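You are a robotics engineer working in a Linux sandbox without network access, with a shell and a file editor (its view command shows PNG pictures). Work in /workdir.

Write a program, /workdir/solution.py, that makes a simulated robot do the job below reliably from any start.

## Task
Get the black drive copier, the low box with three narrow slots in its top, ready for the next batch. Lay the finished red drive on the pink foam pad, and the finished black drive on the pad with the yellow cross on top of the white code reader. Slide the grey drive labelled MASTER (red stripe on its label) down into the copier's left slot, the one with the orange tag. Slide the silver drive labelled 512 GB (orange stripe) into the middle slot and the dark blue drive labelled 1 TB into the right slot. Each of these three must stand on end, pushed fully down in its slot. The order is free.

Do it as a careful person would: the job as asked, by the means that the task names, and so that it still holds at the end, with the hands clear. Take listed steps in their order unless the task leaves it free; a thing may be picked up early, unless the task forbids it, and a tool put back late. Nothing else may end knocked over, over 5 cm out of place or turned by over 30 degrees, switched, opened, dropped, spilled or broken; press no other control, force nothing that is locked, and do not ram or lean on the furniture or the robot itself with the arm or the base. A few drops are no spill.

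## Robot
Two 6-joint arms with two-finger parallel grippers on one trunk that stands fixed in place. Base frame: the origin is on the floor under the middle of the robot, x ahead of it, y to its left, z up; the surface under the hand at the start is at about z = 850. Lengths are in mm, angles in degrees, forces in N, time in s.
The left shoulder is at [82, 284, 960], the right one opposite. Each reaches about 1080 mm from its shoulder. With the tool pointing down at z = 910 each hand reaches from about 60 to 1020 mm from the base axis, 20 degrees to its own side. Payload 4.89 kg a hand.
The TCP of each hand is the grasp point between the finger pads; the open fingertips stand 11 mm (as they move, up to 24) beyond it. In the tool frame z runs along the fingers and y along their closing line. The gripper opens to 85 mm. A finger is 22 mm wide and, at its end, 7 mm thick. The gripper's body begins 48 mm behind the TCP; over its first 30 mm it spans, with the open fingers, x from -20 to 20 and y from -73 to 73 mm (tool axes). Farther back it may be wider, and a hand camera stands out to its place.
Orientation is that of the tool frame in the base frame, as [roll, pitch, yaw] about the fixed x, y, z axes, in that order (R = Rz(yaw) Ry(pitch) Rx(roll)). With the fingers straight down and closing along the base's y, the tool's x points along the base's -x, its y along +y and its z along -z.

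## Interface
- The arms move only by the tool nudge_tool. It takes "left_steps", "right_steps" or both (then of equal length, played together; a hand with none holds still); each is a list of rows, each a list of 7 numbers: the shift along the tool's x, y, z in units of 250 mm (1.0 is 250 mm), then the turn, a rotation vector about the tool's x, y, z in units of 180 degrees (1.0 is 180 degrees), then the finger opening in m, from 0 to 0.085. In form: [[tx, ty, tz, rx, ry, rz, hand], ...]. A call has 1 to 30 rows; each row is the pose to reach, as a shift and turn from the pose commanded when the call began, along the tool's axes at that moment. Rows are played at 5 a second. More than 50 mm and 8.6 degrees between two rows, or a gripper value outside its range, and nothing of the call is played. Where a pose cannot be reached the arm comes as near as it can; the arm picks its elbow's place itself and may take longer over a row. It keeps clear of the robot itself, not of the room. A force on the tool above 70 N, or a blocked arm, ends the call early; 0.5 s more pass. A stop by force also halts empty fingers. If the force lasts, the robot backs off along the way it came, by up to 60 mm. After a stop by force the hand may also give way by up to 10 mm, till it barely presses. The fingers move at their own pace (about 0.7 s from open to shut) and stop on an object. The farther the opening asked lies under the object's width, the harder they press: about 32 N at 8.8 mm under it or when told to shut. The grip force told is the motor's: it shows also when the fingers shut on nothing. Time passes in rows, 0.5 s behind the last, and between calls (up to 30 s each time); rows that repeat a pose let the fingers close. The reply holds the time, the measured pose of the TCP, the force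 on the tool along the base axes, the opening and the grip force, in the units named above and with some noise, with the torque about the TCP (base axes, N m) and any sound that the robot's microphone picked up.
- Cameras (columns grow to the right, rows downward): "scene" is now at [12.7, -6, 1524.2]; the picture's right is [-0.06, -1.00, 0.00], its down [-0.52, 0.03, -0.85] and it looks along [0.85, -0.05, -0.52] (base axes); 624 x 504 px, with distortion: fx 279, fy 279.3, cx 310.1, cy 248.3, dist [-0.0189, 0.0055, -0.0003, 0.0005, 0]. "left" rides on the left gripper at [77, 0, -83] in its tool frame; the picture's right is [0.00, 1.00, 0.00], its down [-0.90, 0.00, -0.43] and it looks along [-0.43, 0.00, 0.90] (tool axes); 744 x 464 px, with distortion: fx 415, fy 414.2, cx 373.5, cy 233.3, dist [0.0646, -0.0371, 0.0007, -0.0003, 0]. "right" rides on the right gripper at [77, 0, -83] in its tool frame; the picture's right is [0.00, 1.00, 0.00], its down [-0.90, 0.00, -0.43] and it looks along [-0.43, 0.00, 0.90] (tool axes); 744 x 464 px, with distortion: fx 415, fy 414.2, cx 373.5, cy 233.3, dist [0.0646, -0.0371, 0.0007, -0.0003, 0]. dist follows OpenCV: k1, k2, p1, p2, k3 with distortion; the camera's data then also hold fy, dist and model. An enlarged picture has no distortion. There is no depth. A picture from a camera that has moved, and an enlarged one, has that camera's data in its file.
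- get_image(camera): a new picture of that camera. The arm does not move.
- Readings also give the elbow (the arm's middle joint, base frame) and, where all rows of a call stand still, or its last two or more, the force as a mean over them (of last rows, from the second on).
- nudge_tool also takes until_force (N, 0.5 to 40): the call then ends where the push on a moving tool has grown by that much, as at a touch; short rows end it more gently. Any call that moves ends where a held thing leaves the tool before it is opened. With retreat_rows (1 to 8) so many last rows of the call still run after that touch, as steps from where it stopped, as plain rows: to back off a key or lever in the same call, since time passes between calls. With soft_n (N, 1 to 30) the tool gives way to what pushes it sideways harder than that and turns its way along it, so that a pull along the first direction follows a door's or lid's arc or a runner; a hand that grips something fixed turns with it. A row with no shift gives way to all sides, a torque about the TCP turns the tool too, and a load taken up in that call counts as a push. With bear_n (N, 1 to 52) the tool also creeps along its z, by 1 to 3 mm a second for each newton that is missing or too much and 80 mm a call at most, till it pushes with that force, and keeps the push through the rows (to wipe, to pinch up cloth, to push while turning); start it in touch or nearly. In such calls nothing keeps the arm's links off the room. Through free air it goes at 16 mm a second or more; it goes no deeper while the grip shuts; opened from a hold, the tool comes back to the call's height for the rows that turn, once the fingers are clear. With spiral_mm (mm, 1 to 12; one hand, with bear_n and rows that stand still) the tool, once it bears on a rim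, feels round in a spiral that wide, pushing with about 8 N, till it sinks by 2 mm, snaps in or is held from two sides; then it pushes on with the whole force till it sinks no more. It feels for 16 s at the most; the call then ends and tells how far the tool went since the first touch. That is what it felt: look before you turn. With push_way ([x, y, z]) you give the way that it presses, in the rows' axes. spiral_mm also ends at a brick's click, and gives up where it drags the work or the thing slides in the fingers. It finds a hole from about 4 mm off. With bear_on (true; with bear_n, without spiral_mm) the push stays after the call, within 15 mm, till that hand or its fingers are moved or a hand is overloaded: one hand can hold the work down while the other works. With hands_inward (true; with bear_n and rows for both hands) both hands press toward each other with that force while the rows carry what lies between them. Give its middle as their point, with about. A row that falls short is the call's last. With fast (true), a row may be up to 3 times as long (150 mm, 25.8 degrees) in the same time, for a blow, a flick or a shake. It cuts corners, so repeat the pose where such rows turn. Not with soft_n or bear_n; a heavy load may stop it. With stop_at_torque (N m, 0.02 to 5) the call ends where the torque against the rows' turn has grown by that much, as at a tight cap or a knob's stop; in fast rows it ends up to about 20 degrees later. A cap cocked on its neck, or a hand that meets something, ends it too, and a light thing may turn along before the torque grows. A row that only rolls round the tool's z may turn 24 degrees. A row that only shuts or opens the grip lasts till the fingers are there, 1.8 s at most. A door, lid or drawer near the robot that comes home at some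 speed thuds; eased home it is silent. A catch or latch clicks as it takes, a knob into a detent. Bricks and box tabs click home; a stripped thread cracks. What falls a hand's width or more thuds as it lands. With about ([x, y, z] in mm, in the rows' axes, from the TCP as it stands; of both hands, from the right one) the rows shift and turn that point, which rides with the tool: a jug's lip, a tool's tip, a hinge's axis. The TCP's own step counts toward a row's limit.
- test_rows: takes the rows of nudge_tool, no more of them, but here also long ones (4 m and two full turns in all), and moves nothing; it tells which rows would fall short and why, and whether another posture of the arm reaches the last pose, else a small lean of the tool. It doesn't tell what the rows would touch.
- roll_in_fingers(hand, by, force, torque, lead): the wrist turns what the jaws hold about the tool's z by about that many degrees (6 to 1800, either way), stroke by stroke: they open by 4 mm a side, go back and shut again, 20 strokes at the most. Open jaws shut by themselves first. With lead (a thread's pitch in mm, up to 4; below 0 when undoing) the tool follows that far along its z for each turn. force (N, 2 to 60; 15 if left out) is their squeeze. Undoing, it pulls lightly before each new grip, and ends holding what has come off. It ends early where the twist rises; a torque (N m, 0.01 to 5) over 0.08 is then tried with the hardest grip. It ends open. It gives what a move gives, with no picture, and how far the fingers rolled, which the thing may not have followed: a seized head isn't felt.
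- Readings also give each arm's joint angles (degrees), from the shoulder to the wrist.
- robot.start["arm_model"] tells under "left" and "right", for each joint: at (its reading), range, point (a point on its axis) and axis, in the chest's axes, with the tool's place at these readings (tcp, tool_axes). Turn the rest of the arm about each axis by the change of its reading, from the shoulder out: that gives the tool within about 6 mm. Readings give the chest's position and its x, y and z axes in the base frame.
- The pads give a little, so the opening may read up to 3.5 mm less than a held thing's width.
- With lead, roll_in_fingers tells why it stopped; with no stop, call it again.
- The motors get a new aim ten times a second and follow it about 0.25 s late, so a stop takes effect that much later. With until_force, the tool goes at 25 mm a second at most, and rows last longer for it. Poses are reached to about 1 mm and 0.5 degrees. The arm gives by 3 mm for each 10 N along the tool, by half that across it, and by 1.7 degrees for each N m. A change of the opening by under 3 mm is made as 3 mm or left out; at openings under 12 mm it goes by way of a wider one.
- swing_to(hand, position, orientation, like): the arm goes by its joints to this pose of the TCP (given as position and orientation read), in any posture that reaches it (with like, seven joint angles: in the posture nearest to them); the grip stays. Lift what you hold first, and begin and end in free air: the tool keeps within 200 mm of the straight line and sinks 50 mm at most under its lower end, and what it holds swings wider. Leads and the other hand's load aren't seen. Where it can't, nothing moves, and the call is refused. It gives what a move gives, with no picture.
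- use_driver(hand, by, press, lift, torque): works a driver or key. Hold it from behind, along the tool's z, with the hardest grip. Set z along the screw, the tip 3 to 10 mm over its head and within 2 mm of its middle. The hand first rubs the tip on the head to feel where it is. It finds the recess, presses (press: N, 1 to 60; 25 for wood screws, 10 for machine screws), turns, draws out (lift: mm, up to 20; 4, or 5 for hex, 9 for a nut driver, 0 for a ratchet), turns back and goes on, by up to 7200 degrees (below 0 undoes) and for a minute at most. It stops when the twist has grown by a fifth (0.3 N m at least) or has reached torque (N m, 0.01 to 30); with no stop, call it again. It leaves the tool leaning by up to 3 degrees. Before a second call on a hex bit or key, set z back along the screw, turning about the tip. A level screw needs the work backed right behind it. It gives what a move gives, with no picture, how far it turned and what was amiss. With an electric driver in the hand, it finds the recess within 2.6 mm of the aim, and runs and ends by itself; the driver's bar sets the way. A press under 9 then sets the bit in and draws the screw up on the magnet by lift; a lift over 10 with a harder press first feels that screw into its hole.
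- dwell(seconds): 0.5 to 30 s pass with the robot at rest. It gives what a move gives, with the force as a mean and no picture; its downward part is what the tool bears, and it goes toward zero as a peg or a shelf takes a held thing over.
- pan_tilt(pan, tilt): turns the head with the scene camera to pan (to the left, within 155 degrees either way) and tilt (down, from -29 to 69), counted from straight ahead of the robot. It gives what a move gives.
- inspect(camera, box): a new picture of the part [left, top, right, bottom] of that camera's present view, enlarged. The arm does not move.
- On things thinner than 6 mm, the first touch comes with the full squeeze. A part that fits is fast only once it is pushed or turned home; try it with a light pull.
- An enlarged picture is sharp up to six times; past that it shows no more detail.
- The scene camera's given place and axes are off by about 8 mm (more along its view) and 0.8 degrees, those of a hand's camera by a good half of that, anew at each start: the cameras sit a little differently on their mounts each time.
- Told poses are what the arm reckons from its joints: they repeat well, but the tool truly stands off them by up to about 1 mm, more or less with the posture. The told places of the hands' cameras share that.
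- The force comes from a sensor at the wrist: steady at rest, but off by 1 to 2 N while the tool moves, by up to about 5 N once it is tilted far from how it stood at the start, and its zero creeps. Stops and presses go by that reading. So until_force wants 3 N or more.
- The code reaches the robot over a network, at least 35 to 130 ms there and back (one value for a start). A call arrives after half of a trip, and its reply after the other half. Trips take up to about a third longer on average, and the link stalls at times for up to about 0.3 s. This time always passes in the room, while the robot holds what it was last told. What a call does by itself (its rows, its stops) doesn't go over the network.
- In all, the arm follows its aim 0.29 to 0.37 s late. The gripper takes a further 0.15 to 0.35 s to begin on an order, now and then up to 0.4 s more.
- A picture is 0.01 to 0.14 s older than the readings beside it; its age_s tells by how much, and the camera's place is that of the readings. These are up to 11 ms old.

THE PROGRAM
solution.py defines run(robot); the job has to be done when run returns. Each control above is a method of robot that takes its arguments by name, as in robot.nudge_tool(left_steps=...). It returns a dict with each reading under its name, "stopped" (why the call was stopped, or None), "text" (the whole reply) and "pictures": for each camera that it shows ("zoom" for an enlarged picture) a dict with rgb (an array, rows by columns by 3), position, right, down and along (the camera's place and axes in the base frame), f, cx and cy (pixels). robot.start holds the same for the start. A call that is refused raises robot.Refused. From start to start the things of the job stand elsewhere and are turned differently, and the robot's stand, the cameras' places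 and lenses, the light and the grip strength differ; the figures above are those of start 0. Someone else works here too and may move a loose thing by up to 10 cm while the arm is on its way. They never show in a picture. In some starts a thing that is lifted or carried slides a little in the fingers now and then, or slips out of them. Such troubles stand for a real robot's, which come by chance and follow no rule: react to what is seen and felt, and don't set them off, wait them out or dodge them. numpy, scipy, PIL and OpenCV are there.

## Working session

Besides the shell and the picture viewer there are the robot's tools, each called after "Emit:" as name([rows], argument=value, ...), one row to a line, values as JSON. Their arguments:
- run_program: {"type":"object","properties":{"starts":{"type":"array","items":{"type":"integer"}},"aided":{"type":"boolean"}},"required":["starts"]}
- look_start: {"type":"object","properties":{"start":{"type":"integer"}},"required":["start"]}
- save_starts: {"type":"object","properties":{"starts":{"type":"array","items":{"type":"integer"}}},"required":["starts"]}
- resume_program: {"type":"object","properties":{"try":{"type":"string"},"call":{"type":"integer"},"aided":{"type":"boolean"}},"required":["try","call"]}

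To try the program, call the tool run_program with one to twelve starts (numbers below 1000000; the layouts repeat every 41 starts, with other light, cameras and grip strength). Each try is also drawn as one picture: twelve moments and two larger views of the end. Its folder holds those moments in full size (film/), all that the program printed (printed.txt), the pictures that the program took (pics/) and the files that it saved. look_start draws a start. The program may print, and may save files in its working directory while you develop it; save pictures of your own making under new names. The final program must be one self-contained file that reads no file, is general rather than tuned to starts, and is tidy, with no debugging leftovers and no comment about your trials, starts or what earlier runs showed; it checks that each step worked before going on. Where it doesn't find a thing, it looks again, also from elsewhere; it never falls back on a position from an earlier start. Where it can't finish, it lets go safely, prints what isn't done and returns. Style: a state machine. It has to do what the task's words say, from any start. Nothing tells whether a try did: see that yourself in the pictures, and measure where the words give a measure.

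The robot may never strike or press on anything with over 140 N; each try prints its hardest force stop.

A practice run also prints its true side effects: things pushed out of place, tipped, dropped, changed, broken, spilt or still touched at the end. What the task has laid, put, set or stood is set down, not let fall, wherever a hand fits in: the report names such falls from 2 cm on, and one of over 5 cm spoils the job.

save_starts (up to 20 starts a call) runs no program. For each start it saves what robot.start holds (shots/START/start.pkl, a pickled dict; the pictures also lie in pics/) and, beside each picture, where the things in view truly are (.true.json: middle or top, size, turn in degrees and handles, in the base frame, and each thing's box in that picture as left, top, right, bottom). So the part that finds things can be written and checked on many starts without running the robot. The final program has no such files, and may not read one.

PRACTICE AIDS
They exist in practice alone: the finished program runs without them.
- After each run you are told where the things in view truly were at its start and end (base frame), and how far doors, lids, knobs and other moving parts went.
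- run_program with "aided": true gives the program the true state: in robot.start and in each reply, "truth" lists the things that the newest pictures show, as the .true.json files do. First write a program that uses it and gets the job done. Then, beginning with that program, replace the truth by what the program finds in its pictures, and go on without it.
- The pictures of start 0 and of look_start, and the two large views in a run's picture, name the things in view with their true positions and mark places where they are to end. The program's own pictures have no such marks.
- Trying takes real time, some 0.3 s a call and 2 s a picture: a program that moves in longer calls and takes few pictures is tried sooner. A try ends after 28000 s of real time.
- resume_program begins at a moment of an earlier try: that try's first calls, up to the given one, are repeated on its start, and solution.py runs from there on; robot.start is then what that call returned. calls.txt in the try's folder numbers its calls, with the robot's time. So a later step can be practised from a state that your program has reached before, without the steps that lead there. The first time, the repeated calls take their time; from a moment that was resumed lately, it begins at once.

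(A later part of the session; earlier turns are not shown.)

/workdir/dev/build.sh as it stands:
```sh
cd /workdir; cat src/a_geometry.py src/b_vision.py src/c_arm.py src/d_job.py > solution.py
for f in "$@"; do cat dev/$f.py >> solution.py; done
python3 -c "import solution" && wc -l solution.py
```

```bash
        is_over = abs(pose[0, 3]) < 12 and abs(pose[1, 3]) < 10 and pose[2, 0] < -0.985
        return max(DRIVE[0] / 2 - pose[2, 3], 0.0) if is_over else 0.0

    def is_done(self, name):
        if name not in self or HOME[name] not in self:
            return False
        if name in SEAT:
            return self.depth(name) > SLOT_DEPTH - 2.5
        pose = inverse(self[HOME[name]] @ ON_PAD[name]) @ self[name]
        return (np.all(np.abs(corners(pose, DRIVE)[:, :2]) < PAD_LIMITS[name])
                and abs(pose[2, 3]) < 5 and tilt_of(pose) < 8)

    def is_blocked(self, name):
        """Whether another drive covers this one's slot."""
        if name not in SEAT:
            return False
        above = [(0, SLOT_OFFSET[name] + y, DRIVE[2] / 2) for y in (-35, 0, 35)]
        return self.room(name).clearance(apply(self["copier"], above)) < 0

    def note(self, view, name, seen):
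        """Take a sighting's pose, levelled if the drive is seen to lie on a hard top."""
        self[name] = seen.pose
        for top in TOPS:
            level = levelled(seen.pose, top + DRIVE[2] / 2)
            if near(seen.pose, level, min(1 + 8 * view.pixel_size(level), 8), 3.5):
                level[:3, 3] = view.on_level(view.project([seen.pose[:3, 3]]), level[2, 3])[0]
                self[name] = refine(view, seen.pattern, level, LEVEL).pose

    def locate(self, view, name, reach=130):
        """Look for a drive near its last pose and note where it is now."""
        last = self[name]
        if self.depth(name) > 10:
            seen = find_label(view, name, last, 40, 10, patterns=LABEL_IN_SLOT)
        elif tilt_of(last) > 120:
            pose = find_back(view, name, last[:3, 3], reach)
            self[name] = last if pose is None else pose
            return pose is not None
        else:
            seen = find_label(view, name, last, reach)
        if seen:
            self.note(view, name, seen)
        return bool(seen)

    def pick_out(self, view, name, point, reach):
        """Look for a drive that may lie, lean or stand any way, and note where it is."""
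        if name in SEAT:
            self[name] = self["copier"] @ SEAT[name]
            if self.locate(view, name) and self.depth(name):
                return True
            del self[name]
        seen = find_tilted_label(view, name, point, reach)
        if seen:
            self.note(view, name, seen)
            return True
        for top in TOPS:
            below = view.on_level(view.project([point]), top + DRIVE[2] / 2)[0]
            pose = find_back(view, name, below, reach)
            if pose is not None and abs(self.room(name).clearance(pose[None, :3, 3]) - 5) < 3:
                self[name] = pose
                return True
        self.pop(name, None)
        return False

    def free_places(self, name, attitude):
        """Places on the bare front of the bench, in the copier's frame, with their cost."""
        height = BENCH_TOP - COPIER_TOP + corners(attitude, DRIVE)[:, 2].max()
        others = [pose[:2, 3] for other, pose in self.items() if other != name]
        places = []
        for x, y in itertools.product((-330, -370, -410), range(-200, 241, 40)):
            spot = apply(self["copier"], [x, y, 0])[:2]
            if norm(others - spot, axis=1).min() > 135:
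                places.append((shift(x, y, height) @ attitude, norm(self[name][:2, 3] - spot) / 30))
        return places


# ---------------------------------------------------------------- planning

class State(Enum):
    SURVEY = auto()
    CHOOSE = auto()
    EXAMINE = auto()
    GRASP = auto()
    LAY = auto()
    INSERT = auto()
    PRESS = auto()
    DRAG = auto()
    RECOVER = auto()
    LET_GO = auto()
    SEARCH = auto()
    CHECK = auto()
    END = auto()


@dataclass
class Plan:
    """How to take a drive (`grasp`, in its frame) and where it goes (`place`, in the anchor's)."""
    arm: Arm
    grasp: np.ndarray
    opening: float
    anchor: str
    place: np.ndarray
    then: State


def grasps(headings, leans, alongs, side=np.eye(4)):
    """Grasps across a drive's width, each with its cost: upright and central is best."""
    return [(side @ grasp_on_drive(heading, lean, along), (abs(lean) + abs(along)) / 4)
            for heading, lean, along in itertools.product(headings, leans, alongs)]


class Planner:
    """Chooses the arm, the grasp and the next place for one drive."""

    def __init__(self, bench, name, view, arms, failed):
        self.bench, self.name, self.view, self.arms, self.failed = bench, name, view, arms, failed
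        self.pose, self.room = bench[name], bench.room(name)

    def plan(self):
        """Straight to the goal if the drive lies well for that, else to a better place first."""
        side, attitude, direct = np.eye(4), turn("z", 180), None
        if tilt_of(self.pose) > 120:
            side = attitude = FLIPPED
            direct = self.best(grasps([180], [-45], [20], side), "copier",
                               self.bench.free_places(self.name, UPRIGHT), State.LAY)
        elif self.name in FINISHED:
            angles = (0, 180) if self.name == "red" else (90, 270, 100, 280, 110, 290, 0, 180)
            places = [(ON_PAD[self.name] @ turn("z", angle), rank // 2)
                      for rank, angle in enumerate(angles)]
            direct = self.best(grasps((0, 180), (20, 0, -20, -30, -35, -40, -45),
                                      (0, 10, 20, -10, -20)), HOME[self.name], places, State.LAY)
        elif self.pose[1, 1] < -np.cos(np.radians(50)):
            direct = self.best(grasps([0], [45], [-20]), "copier", [(SEAT[self.name], 0)],
                               State.INSERT)
        return direct or self.best(
            grasps((0, 180), (0, 20, -20, 45, -45), (0, 15, -15, 30, -30, 42, -42), side),
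            "copier", self.bench.free_places(self.name, attitude), State.LAY)

    def finger_room(self, centred):
        """Cost, grasp and opening with which the fingers come down most freely, or None."""
        on_mat = corners(self.pose, DRIVE)[:, 2].max() < BENCH_TOP + DRIVE[2] + 3
        options = []
        for opening, aside, cost in ((81, 0, 0), (76, 0, 3), (77, 1.5, 5), (77, -1.5, 5)):
            grasp = centred @ shift(y=aside)
            marks = apply(self.pose @ grasp, finger_marks(opening, 1.5))
            if self.room.clearance(marks) > 0:
                marks[:, 2] = BENCH_TOP
                covered = 1 - mat_share(self.view, marks) if on_mat else 0
                options.append((cost + 40 * covered, grasp, opening))
        return min(options, key=lambda option: option[0], default=None)

    def best(self, choices, anchor, places, then):
        best, most = None, -np.inf
        for centred, awkwardness in choices:
            tool = self.pose @ centred
            fingers = self.finger_room(centred) if tilt_of(tool) > 122 else None
            if fingers is None:
                continue
            tightness, grasp, opening = fingers
            failures = sum(near(tool, other, 8, 10) for other in self.failed)
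            for rank, arm in enumerate(self.arms):
                space = min(arm.clearance(shift(z=up) @ tool, self.room) for up in (0, 35))
                merit = min(space, 20) - awkwardness - tightness - 30 * failures - 40 * rank
                for place, cost in places:
                    if space < 5 or merit - cost + 20 <= most:
                        continue
                    there = self.bench[anchor] @ place @ grasp
                    spare = min(arm.clearance(shift(z=up) @ there, self.room) for up in (0, 15))
                    if spare > 5 and merit - cost + min(spare, 20) > most:
                        most = merit - cost + min(spare, 20)
                        best = Plan(arm, grasp, opening, anchor, place, then)
        return best


# ---------------------------------------------------------------- the job

GAZES = (0, 44), (20, 40), (-20, 40)
WORK_AREA = (680, 0, BENCH_TOP), (440, 1000, 0)    # middle and size of what the arms can reach
TRIES_PER_DRIVE = 14
MOST_SETBACKS = 30


class Job:
    """The state machine. Each state is a method that returns the next state."""

    def __init__(self, robot):
        self.robot = robot
        self.head = Head(robot)
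        self.arms = [Arm(robot, "left"), Arm(robot, "right")]
        self.arm = self.arms[0]
        self.bench = Bench()
        self.tries = dict.fromkeys(DRIVES, 0)
        self.failed_grasps = []
        self.name = None    # the drive being dealt with
        self.plan = None
        self.load = None    # its pose in the tool frame, from the grip to the release

    def run(self):
        handlers = {State.SURVEY: self.survey, State.CHOOSE: self.choose,
                    State.EXAMINE: self.examine, State.GRASP: self.grasp, State.LAY: self.lay,
                    State.INSERT: self.insert, State.PRESS: self.press, State.DRAG: self.drag,
                    State.RECOVER: self.recover, State.LET_GO: self.let_go,
                    State.SEARCH: self.search, State.CHECK: self.check}
        state, setbacks = State.SURVEY, 0
        while state is not State.END:
            try:
                state = handlers[state]()
            except (Setback, self.robot.Refused) as setback:
                print(f"{state.name} ({self.name or 'bench'}): {setback}")
                setbacks += 1
                if setbacks >= MOST_SETBACKS:
                    self.tries = dict.fromkeys(DRIVES, TRIES_PER_DRIVE)
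                is_hopeless = state is State.SURVEY or setbacks > MOST_SETBACKS + 3
                state = State.END if is_hopeless else State.RECOVER
        undone = [name for name in DRIVES if not self.bench.is_done(name)]
        print(f"Not in place: {', '.join(undone)}" if undone else "All five drives are in place.")

    # -- steps that several states share

    def pending(self):
        return [name for name in DRIVES if self.tries[name] < TRIES_PER_DRIVE
                and not self.bench.is_done(name) and not self.bench.is_blocked(name)]

    def park(self):
        self.arm.opening = WIDE_OPEN
        if not near(self.arm.pose, self.arm.rest, 10, 5):
            self.arm.travel(self.arm.rest, self.bench.room())

    def use(self, arm):
        if arm is not self.arm:
            self.park()
            self.arm = arm
        if arm.mount is None:
            self.calibrate(self.bench[self.name][:3, 3])

    def look_at(self, point, **how):
        room = self.bench.room()
        tool = self.arm.viewpoint(point, room, **how)
        self.arm.opening = WIDE_OPEN
        self.arm.travel(tool, room)
        return self.arm.look()

    def look_at_drive(self):
        pose = self.bench[self.name]
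        if 25 < tilt_of(pose) < 120:
            return self.look_at(pose[:3, 3], lean=15 - tilt_of(pose) / 2,
                                heading=np.degrees(np.arctan2(pose[1, 2], pose[0, 2])))
        return self.look_at(pose[:3, 3])

    def calibrate(self, point):
        """Learn how the hand's camera sits on its mount by seeing things from several sides."""
        top = apply(self.bench["copier"], [-20, 30, 0])
        seen = []
        for at, distance, heading, lean in ((point, 270, 135, 10), (point, 270, 230, 10),
                                            (point, 170, 180, 15), (top, 260, 200, -15),
                                            (top, 200, 160, -25)):
            view = self.look_at(at, distance=distance, heading=heading, lean=lean)
            found = [(name, find_label(view, name, self.bench[name], 60, 10))
                     for name in DRIVES if name in self.bench]
            found.append(("tag", find(view, TAGGED_SLOT, self.bench["copier"] @ LEFT_SLOT,
                                      60, 10, LOOSE)))
            seen += [(name, one) for name, one in found if one]
        places = {name: one.pose for name, one in seen}
        seen = [(name, one) for name, one in seen if near(one.pose, places[name], 20, 6)]
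        if len(seen) < len(places) + 2:
            raise Setback("too little was seen to calibrate the camera")
        self.arm.mount, places = adjust((5, 5, 6, 0.6, 0.6, 0.6), seen, places, LOOSE)
        return places

    def find_landmark(self, wide, pattern, height):
        """A close view from the head, and the sighting in it, of a mark on a level top."""
        middle = shift(*WORK_AREA[0][:2], height)
        for _, guess in matches(wide, pattern, middle, 560, range(-20, 21, 10), 2)[:3]:
            view = self.head.look(guess[:3, 3], (220, 300, 0))
            seen = find(view, pattern, guess, 30, 10, LOOSE)
            if seen:
                return view, seen
        return None, None

    def locate_in_hand(self, view):
        """Measure how the drive sits in the fingers; it may have slid or swung about them."""
        pivot = shift(z=fingertip(DRIVE[1]))
        for swing in (0, 12, -12, 25, -25):
            guess = self.arm.pose @ pivot @ turn("y", swing) @ inverse(pivot) @ self.load
            seen = find(view, LABEL[self.name], guess, 30, 10, LOOSE)
            if seen and seen.support > 0.65:
                self.load = inverse(self.arm.pose) @ seen.pose
                return True
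        return False

    def tool_for(self, drive, up=0.0):
        return shift(z=up) @ drive @ inverse(self.load)

    def carry(self, drive, up):
        self.arm.travel(self.tool_for(drive, up), self.bench.room(self.name), self.load)

    def lift(self):
        """Raise the held drive off what it rests on, or out of a slot."""
        sunk = -self.bench.room(self.name).clearance(corners(self.arm.pose @ self.load, DRIVE))
        self.arm.move(shift(z=18 + max(sunk, -17)) @ self.arm.pose, stride=8)
        self.locate_in_hand(self.arm.look())

    def release(self):
        """Let go of the drive; return whether it is then seen where it was put."""
        self.bench[self.name], self.load = self.arm.pose @ self.load, None
        self.arm.grip(RELEASE)
        self.arm.back_off(self.bench.room(self.name))
        return (self.bench.locate(self.arm.look(), self.name, 40)
                or self.bench.locate(self.look_at_drive(), self.name, 40))

    def track_foam(self):
        """Look at the foam pad past the held drive till it is seen where it was expected."""
        for aside, up in ((75, 50), (-75, 60), (110, 130), (75, 50)):
            last = self.bench["foam"]
            self.carry(last @ shift(y=aside) @ self.plan.place, up)
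            view = self.arm.look()
            self.locate_in_hand(view)
            found = find_foam(view, last)
            if found is not None:
                self.bench["foam"] = found
                if near(last, found, 8, 6):
                    return
        del self.bench["foam"]
        raise Setback("the foam pad is not where it was")

    def line_up(self, slot):
        """Hang the drive over its slot by sight; return the slot's pose as seen from there."""
        for _ in range(4):
            view = self.arm.look()
            if not self.locate_in_hand(view):
                raise Setback("the drive is not seen in the fingers")
            seen = find(view, SLOT, slot, 8, 0)
            if seen:
                slot = levelled(seen.pose, seen.pose[2, 3])
            above = self.tool_for(slot @ UPRIGHT, DRIVE[0] / 2 + 14)
            if near(self.arm.pose, above, 4, 2):
                break
            self.arm.move(above)
        return slot

    def touch(self, point, depth=0.0):
        """Set the shut fingers down on a point of the drive."""
        tool = self.arm.fingertips_on(point, self.bench.room(self.name), depth)
        self.arm.opening = SHUT
        self.arm.travel(shift(z=20) @ tool, self.bench.room())
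        if not self.arm.feel(shift(z=-12) @ tool, 5):
            raise Setback("the fingertips missed the drive")

    def search_views(self, hint):
        """Yield a view, and the point and reach to search in it, from one side after another."""
        tiles = apply(self.bench["copier"], [(u, v, -50) for u in (-280, 0)
                                             for v in (80, -200, 360, -480)])
        self.park()
        for point in [hint, *tiles]:
            yield self.head.look(point, (380, 440, 60)), point, 190
        for point in [hint, *tiles[[0, 1, 4, 5]]]:
            for heading in (180, 100, 260):
                try:
                    self.arm.viewpoint(point, self.bench.room(), 330, heading, 0)
                except Setback:
                    continue
                yield self.look_at(point, distance=330, heading=heading, lean=0), point, 190

    # -- states

    def survey(self):
        """Clear the head's view, find the things, and calibrate the cameras on them."""
        for arm in self.arms:
            arm.withdraw()
        for gaze in GAZES:
            self.head.turn_to(*gaze)
            wide = self.head.look(*WORK_AREA)
            _, tag = self.find_landmark(wide, TAGGED_SLOT, COPIER_TOP)
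            reader_view, cross = self.find_landmark(wide, CROSS, READER_TOP)
            if tag and cross:
                break
        else:
            raise Setback("the copier or the reader was not found")
        bench = self.bench
        bench["copier"] = levelled(tag.pose, COPIER_TOP) @ inverse(LEFT_SLOT)
        bench["reader"] = levelled(cross.pose, READER_TOP)
        middle = apply(bench["copier"], [-150, 90, -50])
        view = self.head.look(middle, (380, 560, 0))
        seen = {"tag": tag}
        for name in DRIVES:
            top = COPIER_TOP if name in FINISHED else BENCH_TOP
            one = find_label(view, name, shift(*middle[:2], top + DRIVE[2] / 2), 320)
            if one:
                seen[name], bench[name] = one, one.pose
        loose = [bench[name][:3, 3] for name in SEAT if name in bench]
        places = self.calibrate(np.mean(loose or [middle], axis=0))
        self.head.mount, _ = adjust((10, 10, 14, 1, 1, 1),
                                    [item for item in seen.items() if item[0] in places], places)
        for name, one in seen.items():
            places.setdefault(name, one.told @ self.head.mount @ inverse(one.told) @ one.pose)
        bench["copier"] = levelled(places.pop("tag"), COPIER_TOP) @ inverse(LEFT_SLOT)
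        bench.update(places)
        spot = reader_view.project([cross.pose[:3, 3]])
        for earlier in (view, reader_view):
            earlier.pose = earlier.told @ self.head.mount
        bench["reader"] = (shift(*reader_view.on_level(spot, READER_TOP)[0])
                           @ turn("z", yaw_of(cross.pose)))
        foam = find_foam(view)
        if foam is not None:
            bench["foam"] = foam
        return State.CHOOSE

    def choose(self):
        """Take up the first drive that is not yet in place."""
        if not self.pending():
            return State.CHECK
        self.name = self.pending()[0]
        self.tries[self.name] += 1
        is_known = self.name in self.bench and HOME[self.name] in self.bench
        return State.EXAMINE if is_known else State.SEARCH

    def examine(self):
        """Look at the drive from close by and decide what to do with it."""
        bench, name, before = self.bench, self.name, self.bench[self.name]
        view = self.look_at_drive()
        if not bench.locate(view, name) and not bench.pick_out(view, name, before[:3, 3], 60):
            bench[name] = before
            return State.SEARCH
        for other in self.pending():
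            if other != name and other in bench and view.shows(corners(bench[other], DRIVE)).all():
                bench.locate(view, other)
        if bench.is_done(name) or apart(before, bench[name])[0] > 40:
            return State.CHOOSE
        if bench.depth(name) > 3:
            return State.PRESS
        self.plan = Planner(bench, name, view, self.arms, self.failed_grasps).plan()
        return State.GRASP if self.plan else State.DRAG

    def grasp(self):
        """See that the drive is still there, grip it and lift it."""
        bench, name, plan = self.bench, self.name, self.plan
        self.use(plan.arm)
        arm, planned = self.arm, bench[name]
        arm.opening = plan.opening
        arm.travel(shift(z=35) @ planned @ plan.grasp, bench.room())
        if tilt_of(planned) < 120 and not (bench.locate(arm.look(), name)
                                           and near(planned, bench[name], 6, 6)):
            self.failed_grasps.append(planned @ plan.grasp)
            return State.CHOOSE
        tool = bench[name] @ plan.grasp
        arm.move(shift(z=28) @ tool)
        arm.feel(tool, 6, stride=5)
        if arm.pose[2, 3] < tool[2, 3] + 2.5:
            arm.grip(SQUEEZE)
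        if not arm.holds_drive or abs(arm.width - DRIVE[1]) > 4:
            self.failed_grasps.append(tool)
            arm.grip(plan.opening)
            raise Setback("the fingers did not get the drive")
        self.load = inverse(arm.pose) @ bench[name]
        self.load[1, 3] = 0
        self.lift()
        return plan.then

    def lay(self):
        """Lower the drive onto its place till it touches, and let go."""
        arm, plan = self.arm, self.plan
        if plan.anchor == "foam":
            self.track_foam()
        goal = self.bench[plan.anchor] @ plan.place
        self.carry(goal, 18)
        if self.locate_in_hand(arm.look()):
            arm.move(self.tool_for(goal, 8))
        touched = arm.feel(self.tool_for(goal, -10), 5)
        if not touched or abs((arm.pose @ self.load)[2, 3] - goal[2, 3]) > 10:
            raise Setback("the drive did not come to rest where it should")
        return State.CHOOSE if self.release() else State.SEARCH

    def insert(self):
        """Find the slot's mouth with the drive's end, then slide the drive down."""
        arm, name = self.arm, self.name
        slot = self.bench["copier"] @ shift(y=SLOT_OFFSET[name])
        self.carry(slot @ UPRIGHT, DRIVE[0] / 2 + 25)
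        for offset in ((0, 0), (0, 0), (-1.5, 0), (1.5, 0), (0, 2), (0, -2)):
            slot = self.line_up(slot)
            mouth = slot @ shift(*offset, DRIVE[0] / 2) @ UPRIGHT
            arm.move(self.tool_for(mouth, 5))
            arm.feel(self.tool_for(mouth, -20), 12, stride=2)
            if (arm.pose @ self.load)[2, 3] < mouth[2, 3] - 2:
                break
            arm.move(self.tool_for(mouth, 14))
        else:
            raise Setback("the drive does not enter its slot")
        arm.feel(self.tool_for(mouth, -SLOT_DEPTH - 15), 22)
        if not self.release():
            return State.SEARCH
        return State.PRESS if 3 < self.bench.depth(name) < SLOT_DEPTH - 1 else State.CHOOSE

    def press(self):
        """Push a drive that stands in its slot all the way down with the shut fingers."""
        arm, bench, name = self.arm, self.bench, self.name
        end = [-DRIVE[0] / 2, 0, 0]
        top, seated = apply(bench[name], end), apply(bench["copier"] @ SEAT[name], end)
        self.touch(top, top[2] - seated[2])
        down = shift(*(seated - top) * (0.5, 0.5, 1)) @ arm.pose
        for force in (25, 40):
            arm.feel(shift(z=-30) @ down, force)
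            if arm.pose[2, 3] < down[2, 3] + 1:
                break
        arm.move(shift(z=25) @ arm.pose)
        return State.CHOOSE if bench.locate(self.look_at_drive(), name) else State.SEARCH

    def drag(self):
        """Draw a drive that leaves no room for a grip toward the open bench, by its top."""
        arm, pose, room = self.arm, self.bench[self.name], self.bench.room(self.name)
        middle = pose[:3, 3]
        body = corners(pose, DRIVE * (1, 1, 0))
        for heading in (180, 140, 220, 90, 270, 0):
            way = (self.bench["copier"] @ turn("z", heading))[:3, 0] * 40
            is_clear = min(room.clearance(body + share * way) for share in (0.3, 0.6, 1)) > -2
            is_borne = room.clearance(middle[None] + 1.4 * way) < room.clearance(middle[None]) + 15
            if is_clear and is_borne:
                break
        else:
            raise Setback("there is no room to take or shift the drive")
        self.touch(middle + np.sign(pose[2, 2]) * pose[:3, 2] * DRIVE[2] / 2)
        bearing = shift(z=-4) @ arm.pose
        arm.move(bearing, shift(*way) @ bearing, stride=5)
        self.bench[self.name] = shift(*way) @ pose
        arm.move(shift(z=30) @ arm.pose)
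        return State.CHOOSE

    def recover(self):
        """After a setback: take a held drive to the bench, or get the empty hand clear."""
        arm, bench, name = self.arm, self.bench, self.name
        room = bench.room(name)
        if self.load is None or not arm.holds_drive:
            is_lost = self.load is not None
            if is_lost:
                bench[name], self.load = arm.pose @ self.load, None
            if arm.opening == SQUEEZE:
                arm.grip(WIDE_OPEN)
            if not near(arm.pose, arm.rest, 10, 5):
                arm.back_off(room)
            return State.SEARCH if is_lost else State.CHOOSE
        if self.plan.then is State.LAY and self.plan.anchor == "copier":
            return State.LET_GO
        self.lift()
        grasp = inverse(self.load)
        places = [option for heading in (180, 0)
                  for option in bench.free_places(name, turn("z", heading))]
        for place, _ in sorted(places, key=lambda option: option[1]):
            if arm.clearance(bench["copier"] @ place @ grasp, room) > 10:
                self.plan = Plan(arm, grasp, RELEASE, "copier", place, State.LAY)
                return State.LAY
        return State.LET_GO

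    def let_go(self):
        """Lower the held drive till it rests on something, and open the fingers."""
        arm = self.arm
        height = corners(arm.pose @ self.load, DRIVE)[:, 2].min() - BENCH_TOP
        arm.feel(shift(z=-height - 15) @ arm.pose, 4)
        return State.CHOOSE if self.release() else State.SEARCH

    def search(self):
        """Look for the drive, or its pad, near its last place and then all over the bench."""
        bench, name = self.bench, self.name
        hint = bench.get(name, bench["copier"])[:3, 3].copy()
        hint[2] = min(hint[2], COPIER_TOP - 20)
        for view, point, reach in self.search_views(hint):
            if HOME[name] not in bench:
                foam = find_foam(view)
                if foam is not None:
                    bench["foam"] = foam
                    return State.CHOOSE
            elif bench.pick_out(view, name, point, reach):
                spot = bench[name][:3, 3]
                is_parked = near(self.arm.pose, self.arm.rest, 10, 5)
                closer = self.head.look(spot, (180, 180, 60)) if is_parked else view
                if bench.pick_out(closer, name, spot, 30):
                    return State.CHOOSE
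        self.tries[name] = TRIES_PER_DRIVE
        return State.CHOOSE

    def check(self):
        """With the hands clear, see that each drive is still where it was put."""
        bench = self.bench
        self.park()
        for name in filter(bench.is_done, DRIVES):
            measured = bench[name]
            view = self.head.look(measured[:3, 3], (240, 280, 60))
            if not bench.locate(view, name):
                del bench[name]
            elif near(measured, bench[name], 10, 8):
                bench[name] = measured
            foam = find_foam(view, bench["foam"]) if name == "red" else None
            if foam is not None and not near(foam, bench["foam"], 10, 10):
                bench["foam"] = foam
        return State.CHOOSE if self.pending() else State.END


def run(robot):
    Job(robot).run()
E
python3 - <<'E'
p='/workdir/src/b_vision.py'; s=open(p).read()
a=s.index('def adjust('); b=s.index('def blob_outline')
s=s[:a]+'''def adjust(leeway, seen, places, freedom=None):
    """Fit a camera's mount to sightings by name; with a freedom, fit the things' places too."""
    free = list(places) if freedom else []
    spread = np.concatenate([leeway] + [freedom] * len(free))

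    def unpack(values):
        mount, *changes = (from_vector(vector) for vector in values.reshape(-1, 6))
        return mount, places | {name: places[name] @ change for name, change in zip(free, changes)}

    def errors(values):
        mount, poses = unpack(values)
        return np.concatenate([one.misfit(one.told @ mount, poses[name]) for name, one in seen])

    values = np.zeros(len(spread))
    for scale in (12, 4, 1.5):
        values = least_squares(lambda v: np.r_[tempered(errors(v), scale), v / spread], values).x
    return unpack(values)


'''+s[b:]
open(p,'w').write(s)
p='/workdir/dev/tail.py'; s=open(p).read()
s=s.replace("'res', round(r[2], 2), ","").replace("{n: _fmt(p) for n, p in r[1].items()}","{n: _err(p)[:22] for n, p in r[1].items() if n!='tag'}")
s=s.replace("def adjust(*a):","""_fb = find_back
def find_back(*a, **k):
    p = _fb(*a, **k); print('    back', None if p is None else _fmt(p) + ' ' + _err(p)); return p
def adjust(*a):""")
s=s.replace("{_err(s.pose, 'code reader pad' if n=='cross' else 'drive copier source slot')}","{_err(s.pose, 'code reader pad' if n=='cross' else 'solid-state drive' if n=='other' else 'drive copier source slot')}")
s=s.replace("print('STATE', n, s.name, 't', _P.time)","print('STATE:', n, s.name, 't', _P.time)")
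s=s.replace("        return r\n    setattr","        if n == 'survey': print('    bench', {k: _fmt(p) for k, p in s.bench.items()})\n        return r\n    setattr")
open(p,'w').write(s)
E
sh dev/build.sh && (timeout 560 python3 dev/t_mock.py 0 6 9 > /tmp/m1 2>&1 & timeout 560 python3 dev/t_mock.py 14 21 26 > /tmp/m2 2>&1; wait; cat /tmp/m1 /tmp/m2)
```

```text
1368 solution.py
All five drives are in place.
== 0 ok [] [] t 191 calls 95 pics 54 minclear 13.5 cpu 23
All five drives are in place.
== 6 ok [] [] t 207 calls 106 pics 59 minclear 13.5 cpu 17
DRAG (blue): force
DRAG (blue): force
DRAG (blue): force
DRAG (blue): force
DRAG (blue): force
DRAG (blue): force
DRAG (blue): force
DRAG (blue): force
DRAG (blue): force
DRAG (blue): force
DRAG (blue): force
DRAG (blue): force
DRAG (blue): force
DRAG (blue): force
Not in place: blue
== 9 BAD ['blue'] ['CRASH at [618.  97. 881.]', 'CRASH at [618.  97. 881.]', 'CRASH at [618.  97. 881.]', 'CRASH at [618.  97. 881.]', 'CRASH at [618.  97. 881.]', 'CRASH at [618.  97. 881.]', 'CRASH at [618.  97. 881.]', 'CRASH at [618.  97. 881.]', 'CRASH at [618.  97. 881.]', 'CRASH at [618.  97. 881.]', 'CRASH at [618.  97. 881.]', 'CRASH at [618.  97. 881.]', 'CRASH at [618.  97. 881.]', 'CRASH at [618.  97. 881.]'] t 233 calls 140 pics 56 minclear 11.5 cpu 19
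All five drives are in place.
== 14 ok [] [] t 209 calls 105 pics 59 minclear 15.8 cpu 24
All five drives are in place.
== 21 ok [] [] t 221 calls 106 pics 59 minclear 13.5 cpu 18
All five drives are in place.
== 26 ok [] [] t 211 calls 106 pics 59 minclear 12.4 cpu 18
```

```bash
cd /workdir && sh dev/build.sh tail
```

```text
1436 solution.py
```

Emit:
run_program(starts=[9,1,2,3,21], aided=true)

```text
start 9: the program ran to its end; ended at 804 s after 493 calls; force stops 0; side effects: none; picture: runs/014_start9/film.png
truly, at the start (base frame, mm): solid-state drive middle [809.0, 132.0, 935.0], turned -85.0 degrees; antistatic foam pad middle [625.0, 10.0, 863.0]; solid-state drive middle [819.0, 23.0, 935.0], turned -85.0 degrees; code reader pad top [673.0, -297.0, 912.0], turned -85.0 degrees; solid-state drive middle [542.0, 361.0, 855.0], turned 153.0 degrees; drive copier source slot top [800.0, 242.0, 890.0], turned -85.0 degrees; solid-state drive middle [549.0, 240.0, 855.0], turned -167.0 degrees; solid-state drive middle [618.0, 97.0, 855.0], turned 6.0 degrees; desiccator door middle [784.0, 555.0, 1114.0], turned to 0.0 degrees (shut 0.0, open 105.0); solvent dispenser middle [703.0, 364.0, 894.0], turned -85.0 degrees; desiccator nitrogen valve middle [765.0, 421.0, 900.0], turned to -0.0 degrees (shut 0.0, open 90.0); desiccator power switch middle [791.0, 526.0, 896.0], turned to 7.0 degrees (shut -7.0, open 7.0); antistatic brush middle [709.0, 521.0, 857.0], turned -82.0 degrees; cleanroom wiper middle [587.0, 498.0, 853.0], its own corners [[525.0, 544.0, 851.0], [524.0, 538.0, 851.0], [529.0, 537.0, 852.0], [535.0, 541.0, 854.0]], 30% lying open; memory module middle [954.0, 477.0, 1122.0], turned 3.0 degrees; flash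 drive middle [596.0, 605.0, 855.0], turned -93.0 degrees
truly, at the end (base frame, mm): solid-state drive middle [624.0, 9.0, 880.0], turned 7.0 degrees; antistatic foam pad middle [625.0, 10.0, 863.0]; solid-state drive middle [678.0, -298.0, 917.0], turned -86.0 degrees; code reader pad top [673.0, -297.0, 912.0], turned -85.0 degrees; solid-state drive middle [800.0, 242.0, 940.0], turned -173.0 degrees; drive copier source slot top [800.0, 242.0, 890.0], turned -85.0 degrees; solid-state drive middle [810.0, 132.0, 940.0], turned -172.0 degrees; drive copier middle slot top [809.0, 132.0, 890.0], turned -85.0 degrees; solid-state drive middle [820.0, 23.0, 940.0], turned -174.0 degrees; code reader scan button middle [600.0, -336.0, 886.0], slid to -0.0 (shut 0.0, open 2.0); cleanroom wiper middle [587.0, 498.0, 853.0], its own corners [[525.0, 544.0, 851.0], [524.0, 538.0, 851.0], [529.0, 537.0, 852.0], [535.0, 541.0, 854.0]], 30% lying open; memory card middle [540.0, 610.0, 852.0], turned -75.0 degrees; desiccator door middle [784.0, 555.0, 1114.0], turned to 0.0 degrees (shut 0.0, open 105.0); flash drive middle [596.0, 605.0, 855.0], turned -93.0 degrees
truly, parts that move: desiccator door turns from 0 (shut) to 105 (open) degrees: 0 at the start, 0 to 0 on the way, 0 at the end; desiccator nitrogen valve turns from 0 (shut) to 90 (open) degrees: -0 at the start, -0 to -0 on the way, -0 at the end; desiccator power switch turns from -7 (shut) to 7 (open) degrees: 7 at the start, 7 to 7 on the way, 7 at the end; drive copier power switch turns from -7 (shut) to 7 (open) degrees: 7 at the start, 7 to 7 on the way, 7 at the end; drive copier stop button slides from 0 (shut) to 2 (open) mm: -0 at the start, -0 to -0 on the way, -0 at the end; drive copier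 start button slides from 0 (shut) to 2 (open) mm: -0 at the start, -0 to -0 on the way, -0 at the end; code reader scan button slides from 0 (shut) to 2 (open) mm: -0 at the start, -0 to -0 on the way, -0 at the end; drive copier mode dial turns from -60 (shut) to 60 (open) degrees: -60 at the start, -60 to -60 on the way, -60 at the end
Not in place: silver, blue, master

start 1: the program ran to its end; ended at 671 s after 485 calls; force stops 0; side effects: none; picture: runs/014_start1/film.png
truly, at the start (base frame, mm): solid-state drive middle [840.0, 83.0, 935.0], turned -92.0 degrees; antistatic foam pad middle [641.0, -14.0, 863.0]; solid-state drive middle [836.0, -27.0, 935.0], turned -92.0 degrees; code reader pad top [649.0, -325.0, 912.0], turned -92.0 degrees; solid-state drive middle [599.0, 341.0, 855.0], turned -58.0 degrees; solid-state drive middle [669.0, 203.0, 855.0], turned -16.0 degrees; solid-state drive middle [578.0, 100.0, 855.0], turned -15.0 degrees; solvent dispenser middle [765.0, 326.0, 894.0], turned -92.0 degrees; cleanroom wiper middle [667.0, 475.0, 853.0], its own corners [[612.0, 527.0, 851.0], [610.0, 522.0, 851.0], [614.0, 520.0, 852.0], [621.0, 524.0, 854.0]], 30% lying open; pen middle [662.0, -120.0, 855.0], turned -6.0 degrees; desiccator door middle [870.0, 505.0, 1114.0], turned to 0.0 degrees (shut 0.0, open 105.0); drive copier power switch middle [737.0, -59.0, 885.0], turned to 7.0 degrees (shut -7.0, open 7.0); desiccator nitrogen valve middle [833.0, 375.0, 900.0], turned to -0.0 degrees (shut 0.0, open 90.0); code reader scan button middle [572.0, -354.0, 886.0], slid to -0.0 (shut 0.0, open 2.0); drive copier stop button middle [741.0, 14.0, 896.0], slid to -0.0 (shut 0.0, open 2.0); memory card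 middle [635.0, 591.0, 852.0], turned -82.0 degrees
truly, at the end (base frame, mm): solid-state drive middle [643.0, -13.0, 880.0], turned -1.0 degrees; antistatic foam pad middle [641.0, -14.0, 863.0]; solid-state drive middle [649.0, -325.0, 917.0], turned -3.0 degrees; code reader pad top [649.0, -325.0, 912.0], turned -92.0 degrees; solid-state drive middle [845.0, 193.0, 940.0], turned 150.0 degrees; solid-state drive middle [507.0, -26.0, 855.0], turned 178.0 degrees; solid-state drive middle [835.0, -27.0, 940.0], turned -1.0 degrees; code reader scan button middle [572.0, -354.0, 886.0], slid to -0.0 (shut 0.0, open 2.0)
truly, parts that move: desiccator door turns from 0 (shut) to 105 (open) degrees: 0 at the start, 0 to 0 on the way, 0 at the end; drive copier power switch turns from -7 (shut) to 7 (open) degrees: 7 at the start, 7 to 7 on the way, 7 at the end; desiccator nitrogen valve turns from 0 (shut) to 90 (open) degrees: -0 at the start, -0 to -0 on the way, -0 at the end; code reader scan button slides from 0 (shut) to 2 (open) mm: -0 at the start, -0 to -0 on the way, -0 at the end; drive copier stop button slides from 0 (shut) to 2 (open) mm: -0 at the start, -0 to -0 on the way, -0 at the end; drive copier start button slides from 0 (shut) to 2 (open) mm: -0 at the start, -0 to -0 on the way, -0 at the end; drive copier mode dial turns from -60 (shut) to 60 (open) degrees: -60 at the start, -60 to -60 on the way, -60 at the end; desiccator power switch turns from -7 (shut) to 7 (open) degrees: 7 at the start, 7 to 7 on the way, 7 at the end
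Not in place: silver

start 2: the program ran to its end; ended at 258 s after 169 calls; force stops 0; side effects: none; picture: runs/014_start2/film.png
truly, at the start (base frame, mm): solid-state drive middle [786.0, 86.0, 935.0], turned -88.0 degrees; antistatic foam pad middle [594.0, -24.0, 863.0]; solid-state drive middle [789.0, -24.0, 935.0], turned -88.0 degrees; code reader pad top [623.0, -334.0, 912.0], turned -88.0 degrees; solid-state drive middle [568.0, 338.0, 855.0], turned -110.0 degrees; solid-state drive middle [600.0, 202.0, 855.0], turned -23.0 degrees; solid-state drive middle [547.0, 89.0, 855.0], turned -174.0 degrees; code reader scan button middle [548.0, -368.0, 886.0], slid to -0.0 (shut 0.0, open 2.0); desiccator door middle [788.0, 509.0, 1114.0], turned to 0.0 degrees (shut 0.0, open 105.0); pen middle [622.0, -129.0, 855.0], turned -2.0 degrees; solvent dispenser middle [695.0, 323.0, 894.0], turned -88.0 degrees; drive copier power switch middle [692.0, -62.0, 885.0], turned to 7.0 degrees (shut -7.0, open 7.0); cleanroom wiper middle [587.0, 465.0, 853.0], its own corners [[529.0, 514.0, 851.0], [528.0, 509.0, 851.0], [532.0, 507.0, 852.0], [539.0, 511.0, 854.0]], 30% lying open; desiccator nitrogen valve middle [760.0, 377.0, 900.0], turned to -0.0 degrees (shut 0.0, open 90.0); drive copier stop button middle [693.0, 11.0, 896.0], slid to -0.0 (shut 0.0, open 2.0); drive copier mode dial middle [682.0, 116.0, 891.0], turned to -60.0 degrees (shut -60.0, open 60.0)
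truly, at the end (base frame, mm): solid-state drive middle [594.0, -24.0, 880.0], turned 4.0 degrees; antistatic foam pad middle [594.0, -24.0, 863.0]; solid-state drive middle [625.0, -334.0, 917.0], turned -89.0 degrees; code reader pad top [623.0, -334.0, 912.0], turned -88.0 degrees; solid-state drive middle [784.0, 196.0, 940.0], turned -178.0 degrees; solid-state drive middle [786.0, 86.0, 940.0], turned 4.0 degrees; solid-state drive middle [789.0, -24.0, 940.0], turned 178.0 degrees; code reader scan button middle [548.0, -368.0, 886.0], slid to -0.0 (shut 0.0, open 2.0); memory card middle [548.0, 580.0, 852.0], turned -78.0 degrees; cleanroom wiper middle [587.0, 465.0, 853.0], its own corners [[529.0, 514.0, 851.0], [528.0, 509.0, 851.0], [532.0, 507.0, 852.0], [539.0, 511.0, 854.0]], 30% lying open; desiccator door middle [788.0, 509.0, 1114.0], turned to 0.0 degrees (shut 0.0, open 105.0); flash drive middle [603.0, 571.0, 855.0], turned -96.0 degrees; flash module middle [540.0, 679.0, 851.0], turned -83.0 degrees
truly, parts that move: code reader scan button slides from 0 (shut) to 2 (open) mm: -0 at the start, -0 to -0 on the way, -0 at the end; desiccator door turns from 0 (shut) to 105 (open) degrees: 0 at the start, 0 to 0 on the way, 0 at the end; drive copier power switch turns from -7 (shut) to 7 (open) degrees: 7 at the start, 7 to 7 on the way, 7 at the end; desiccator nitrogen valve turns from 0 (shut) to 90 (open) degrees: -0 at the start, -0 to -0 on the way, -0 at the end; drive copier stop button slides from 0 (shut) to 2 (open) mm: -0 at the start, -0 to -0 on the way, -0 at the end; drive copier mode dial turns from -60 (shut) to 60 (open) degrees: -60 at the start, -60 to -60 on the way, -60 at the end; drive copier start button slides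 from 0 (shut) to 2 (open) mm: -0 at the start, -0 to -0 on the way, -0 at the end; desiccator power switch turns from -7 (shut) to 7 (open) degrees: 7 at the start, 7 to 7 on the way, 7 at the end
All five drives are in place.

start 3: the program ran to its end; ended at 417 s after 265 calls; force stops 0; side effects: none; picture: runs/014_start3/film.png
truly, at the start (base frame, mm): solid-state drive middle [826.0, 131.0, 935.0], turned -86.0 degrees; antistatic foam pad middle [639.0, 12.0, 863.0]; solid-state drive middle [834.0, 22.0, 935.0], turned -86.0 degrees; code reader pad top [682.0, -296.0, 912.0], turned -86.0 degrees; solid-state drive middle [582.0, 371.0, 855.0], turned -12.0 degrees; solid-state drive middle [622.0, 236.0, 855.0], turned 3.0 degrees; solid-state drive middle [608.0, 117.0, 855.0], turned 142.0 degrees; desiccator door middle [807.0, 554.0, 1114.0], turned to 0.0 degrees (shut 0.0, open 105.0); solvent dispenser middle [723.0, 364.0, 894.0], turned -86.0 degrees; desiccator nitrogen valve middle [786.0, 420.0, 900.0], turned to -0.0 degrees (shut 0.0, open 90.0); cleanroom wiper middle [609.0, 501.0, 853.0], its own corners [[548.0, 547.0, 851.0], [547.0, 541.0, 851.0], [552.0, 540.0, 852.0], [558.0, 544.0, 854.0]], 30% lying open; antistatic brush middle [731.0, 521.0, 857.0], turned -83.0 degrees; desiccator power switch middle [813.0, 525.0, 896.0], turned to 7.0 degrees (shut -7.0, open 7.0); flash drive middle [619.0, 607.0, 855.0], turned -94.0 degrees; memory card middle [564.0, 613.0, 852.0], turned -76.0 degrees; pen middle [672.0, -91.0, 855.0], turned 0.0 degrees
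truly, at the end (base frame, mm): solid-state drive middle [639.0, 12.0, 880.0], turned 7.0 degrees; antistatic foam pad middle [639.0, 12.0, 863.0]; solid-state drive middle [686.0, -297.0, 917.0], turned -87.0 degrees; code reader pad top [682.0, -296.0, 912.0], turned -86.0 degrees; solid-state drive middle [817.0, 241.0, 940.0], turned 29.0 degrees; solid-state drive middle [825.0, 131.0, 940.0], turned 11.0 degrees; solid-state drive middle [834.0, 21.0, 940.0], turned 16.0 degrees; code reader scan button middle [609.0, -333.0, 886.0], slid to -0.0 (shut 0.0, open 2.0); cleanroom wiper middle [609.0, 501.0, 853.0], its own corners [[548.0, 547.0, 851.0], [547.0, 541.0, 851.0], [552.0, 540.0, 852.0], [558.0, 544.0, 854.0]], 30% lying open; memory card middle [564.0, 613.0, 852.0], turned -76.0 degrees; desiccator door middle [807.0, 554.0, 1114.0], turned to 0.0 degrees (shut 0.0, open 105.0); flash drive middle [619.0, 607.0, 855.0], turned -94.0 degrees
truly, parts that move: desiccator door turns from 0 (shut) to 105 (open) degrees: 0 at the start, 0 to 0 on the way, 0 at the end; desiccator nitrogen valve turns from 0 (shut) to 90 (open) degrees: -0 at the start, -0 to -0 on the way, -0 at the end; desiccator power switch turns from -7 (shut) to 7 (open) degrees: 7 at the start, 7 to 7 on the way, 7 at the end; code reader scan button slides from 0 (shut) to 2 (open) mm: -0 at the start, -0 to -0 on the way, -0 at the end; drive copier power switch turns from -7 (shut) to 7 (open) degrees: 7 at the start, 7 to 7 on the way, 7 at the end; drive copier start button slides from 0 (shut) to 2 (open) mm: -0 at the start, -0 to -0 on the way, -0 at the end; drive copier mode dial turns from -60 (shut) to 60 (open) degrees: -60 at the start, -60 to -60 on the way, -60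 at the end; drive copier stop button slides from 0 (shut) to 2 (open) mm: -0 at the start, -0 to -0 on the way, -0 at the end
LAY (blue): the drive left the fingers
LAY (master): the drive left the fingers
INSERT (master): the drive left the fingers
INSERT (master): the drive does not enter its slot
All five drives are in place.

start 21: the program ran to its end; ended at 274 s after 168 calls; force stops 0; side effects: none; picture: runs/014_start21/film.png
truly, at the start (base frame, mm): solid-state drive middle [834.0, -17.0, 935.0], turned -95.0 degrees; antistatic foam pad middle [630.0, -104.0, 863.0]; solid-state drive middle [824.0, -127.0, 935.0], turned -95.0 degrees; code reader pad top [621.0, -414.0, 912.0], turned -95.0 degrees; solid-state drive middle [638.0, 212.0, 855.0], turned -5.0 degrees; solid-state drive middle [651.0, 120.0, 855.0], turned -6.0 degrees; solid-state drive middle [654.0, 4.0, 855.0], turned -40.0 degrees; solvent dispenser middle [772.0, 229.0, 894.0], turned -95.0 degrees; drive copier mode dial middle [734.0, 25.0, 891.0], turned to -60.0 degrees (shut -60.0, open 60.0); cleanroom wiper middle [682.0, 383.0, 853.0], its own corners [[630.0, 439.0, 851.0], [628.0, 434.0, 851.0], [632.0, 431.0, 852.0], [640.0, 435.0, 854.0]], 30% lying open; code reader scan button middle [543.0, -439.0, 886.0], slid to -0.0 (shut 0.0, open 2.0); pen middle [645.0, -211.0, 855.0], turned -9.0 degrees; drive copier start button middle [736.0, -40.0, 896.0], slid to -0.0 (shut 0.0, open 2.0); desiccator nitrogen valve middle [843.0, 274.0, 900.0], turned to -0.0 degrees (shut 0.0, open 90.0); drive copier power switch middle [723.0, -153.0, 885.0], turned to 7.0 degrees (shut -7.0, open 7.0); drive copier stop button middle [732.0, -81.0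, 896.0], slid to -0.0 (shut 0.0, open 2.0)
truly, at the end (base frame, mm): solid-state drive middle [632.0, -104.0, 880.0], turned -3.0 degrees; antistatic foam pad middle [630.0, -104.0, 863.0]; solid-state drive middle [624.0, -415.0, 917.0], turned -96.0 degrees; code reader pad top [621.0, -414.0, 912.0], turned -95.0 degrees; solid-state drive middle [844.0, 92.0, 940.0], turned 5.0 degrees; solid-state drive middle [834.0, -18.0, 940.0], turned -5.0 degrees; solid-state drive middle [824.0, -127.0, 940.0], turned 41.0 degrees; code reader scan button middle [543.0, -439.0, 886.0], slid to -0.0 (shut 0.0, open 2.0); memory card middle [657.0, 501.0, 852.0], turned -85.0 degrees
truly, parts that move: drive copier mode dial turns from -60 (shut) to 60 (open) degrees: -60 at the start, -60 to -60 on the way, -60 at the end; code reader scan button slides from 0 (shut) to 2 (open) mm: -0 at the start, -0 to -0 on the way, -0 at the end; drive copier start button slides from 0 (shut) to 2 (open) mm: -0 at the start, -0 to -0 on the way, -0 at the end; desiccator nitrogen valve turns from 0 (shut) to 90 (open) degrees: -0 at the start, -0 to -0 on the way, -0 at the end; drive copier power switch turns from -7 (shut) to 7 (open) degrees: 7 at the start, 7 to 7 on the way, 7 at the end; drive copier stop button slides from 0 (shut) to 2 (open) mm: -0 at the start, -0 to -0 on the way, -0 at the end; test bench cards drawer slides from 0 (shut) to 380 (open) mm: 0 at the start, 0 to 0 on the way, 0 at the end; ioniser fan dial turns from -30 (shut) to 30 (open) degrees: -30 at the start, -30 to -30 on the way, -30 at the end
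All five drives are in place.
```

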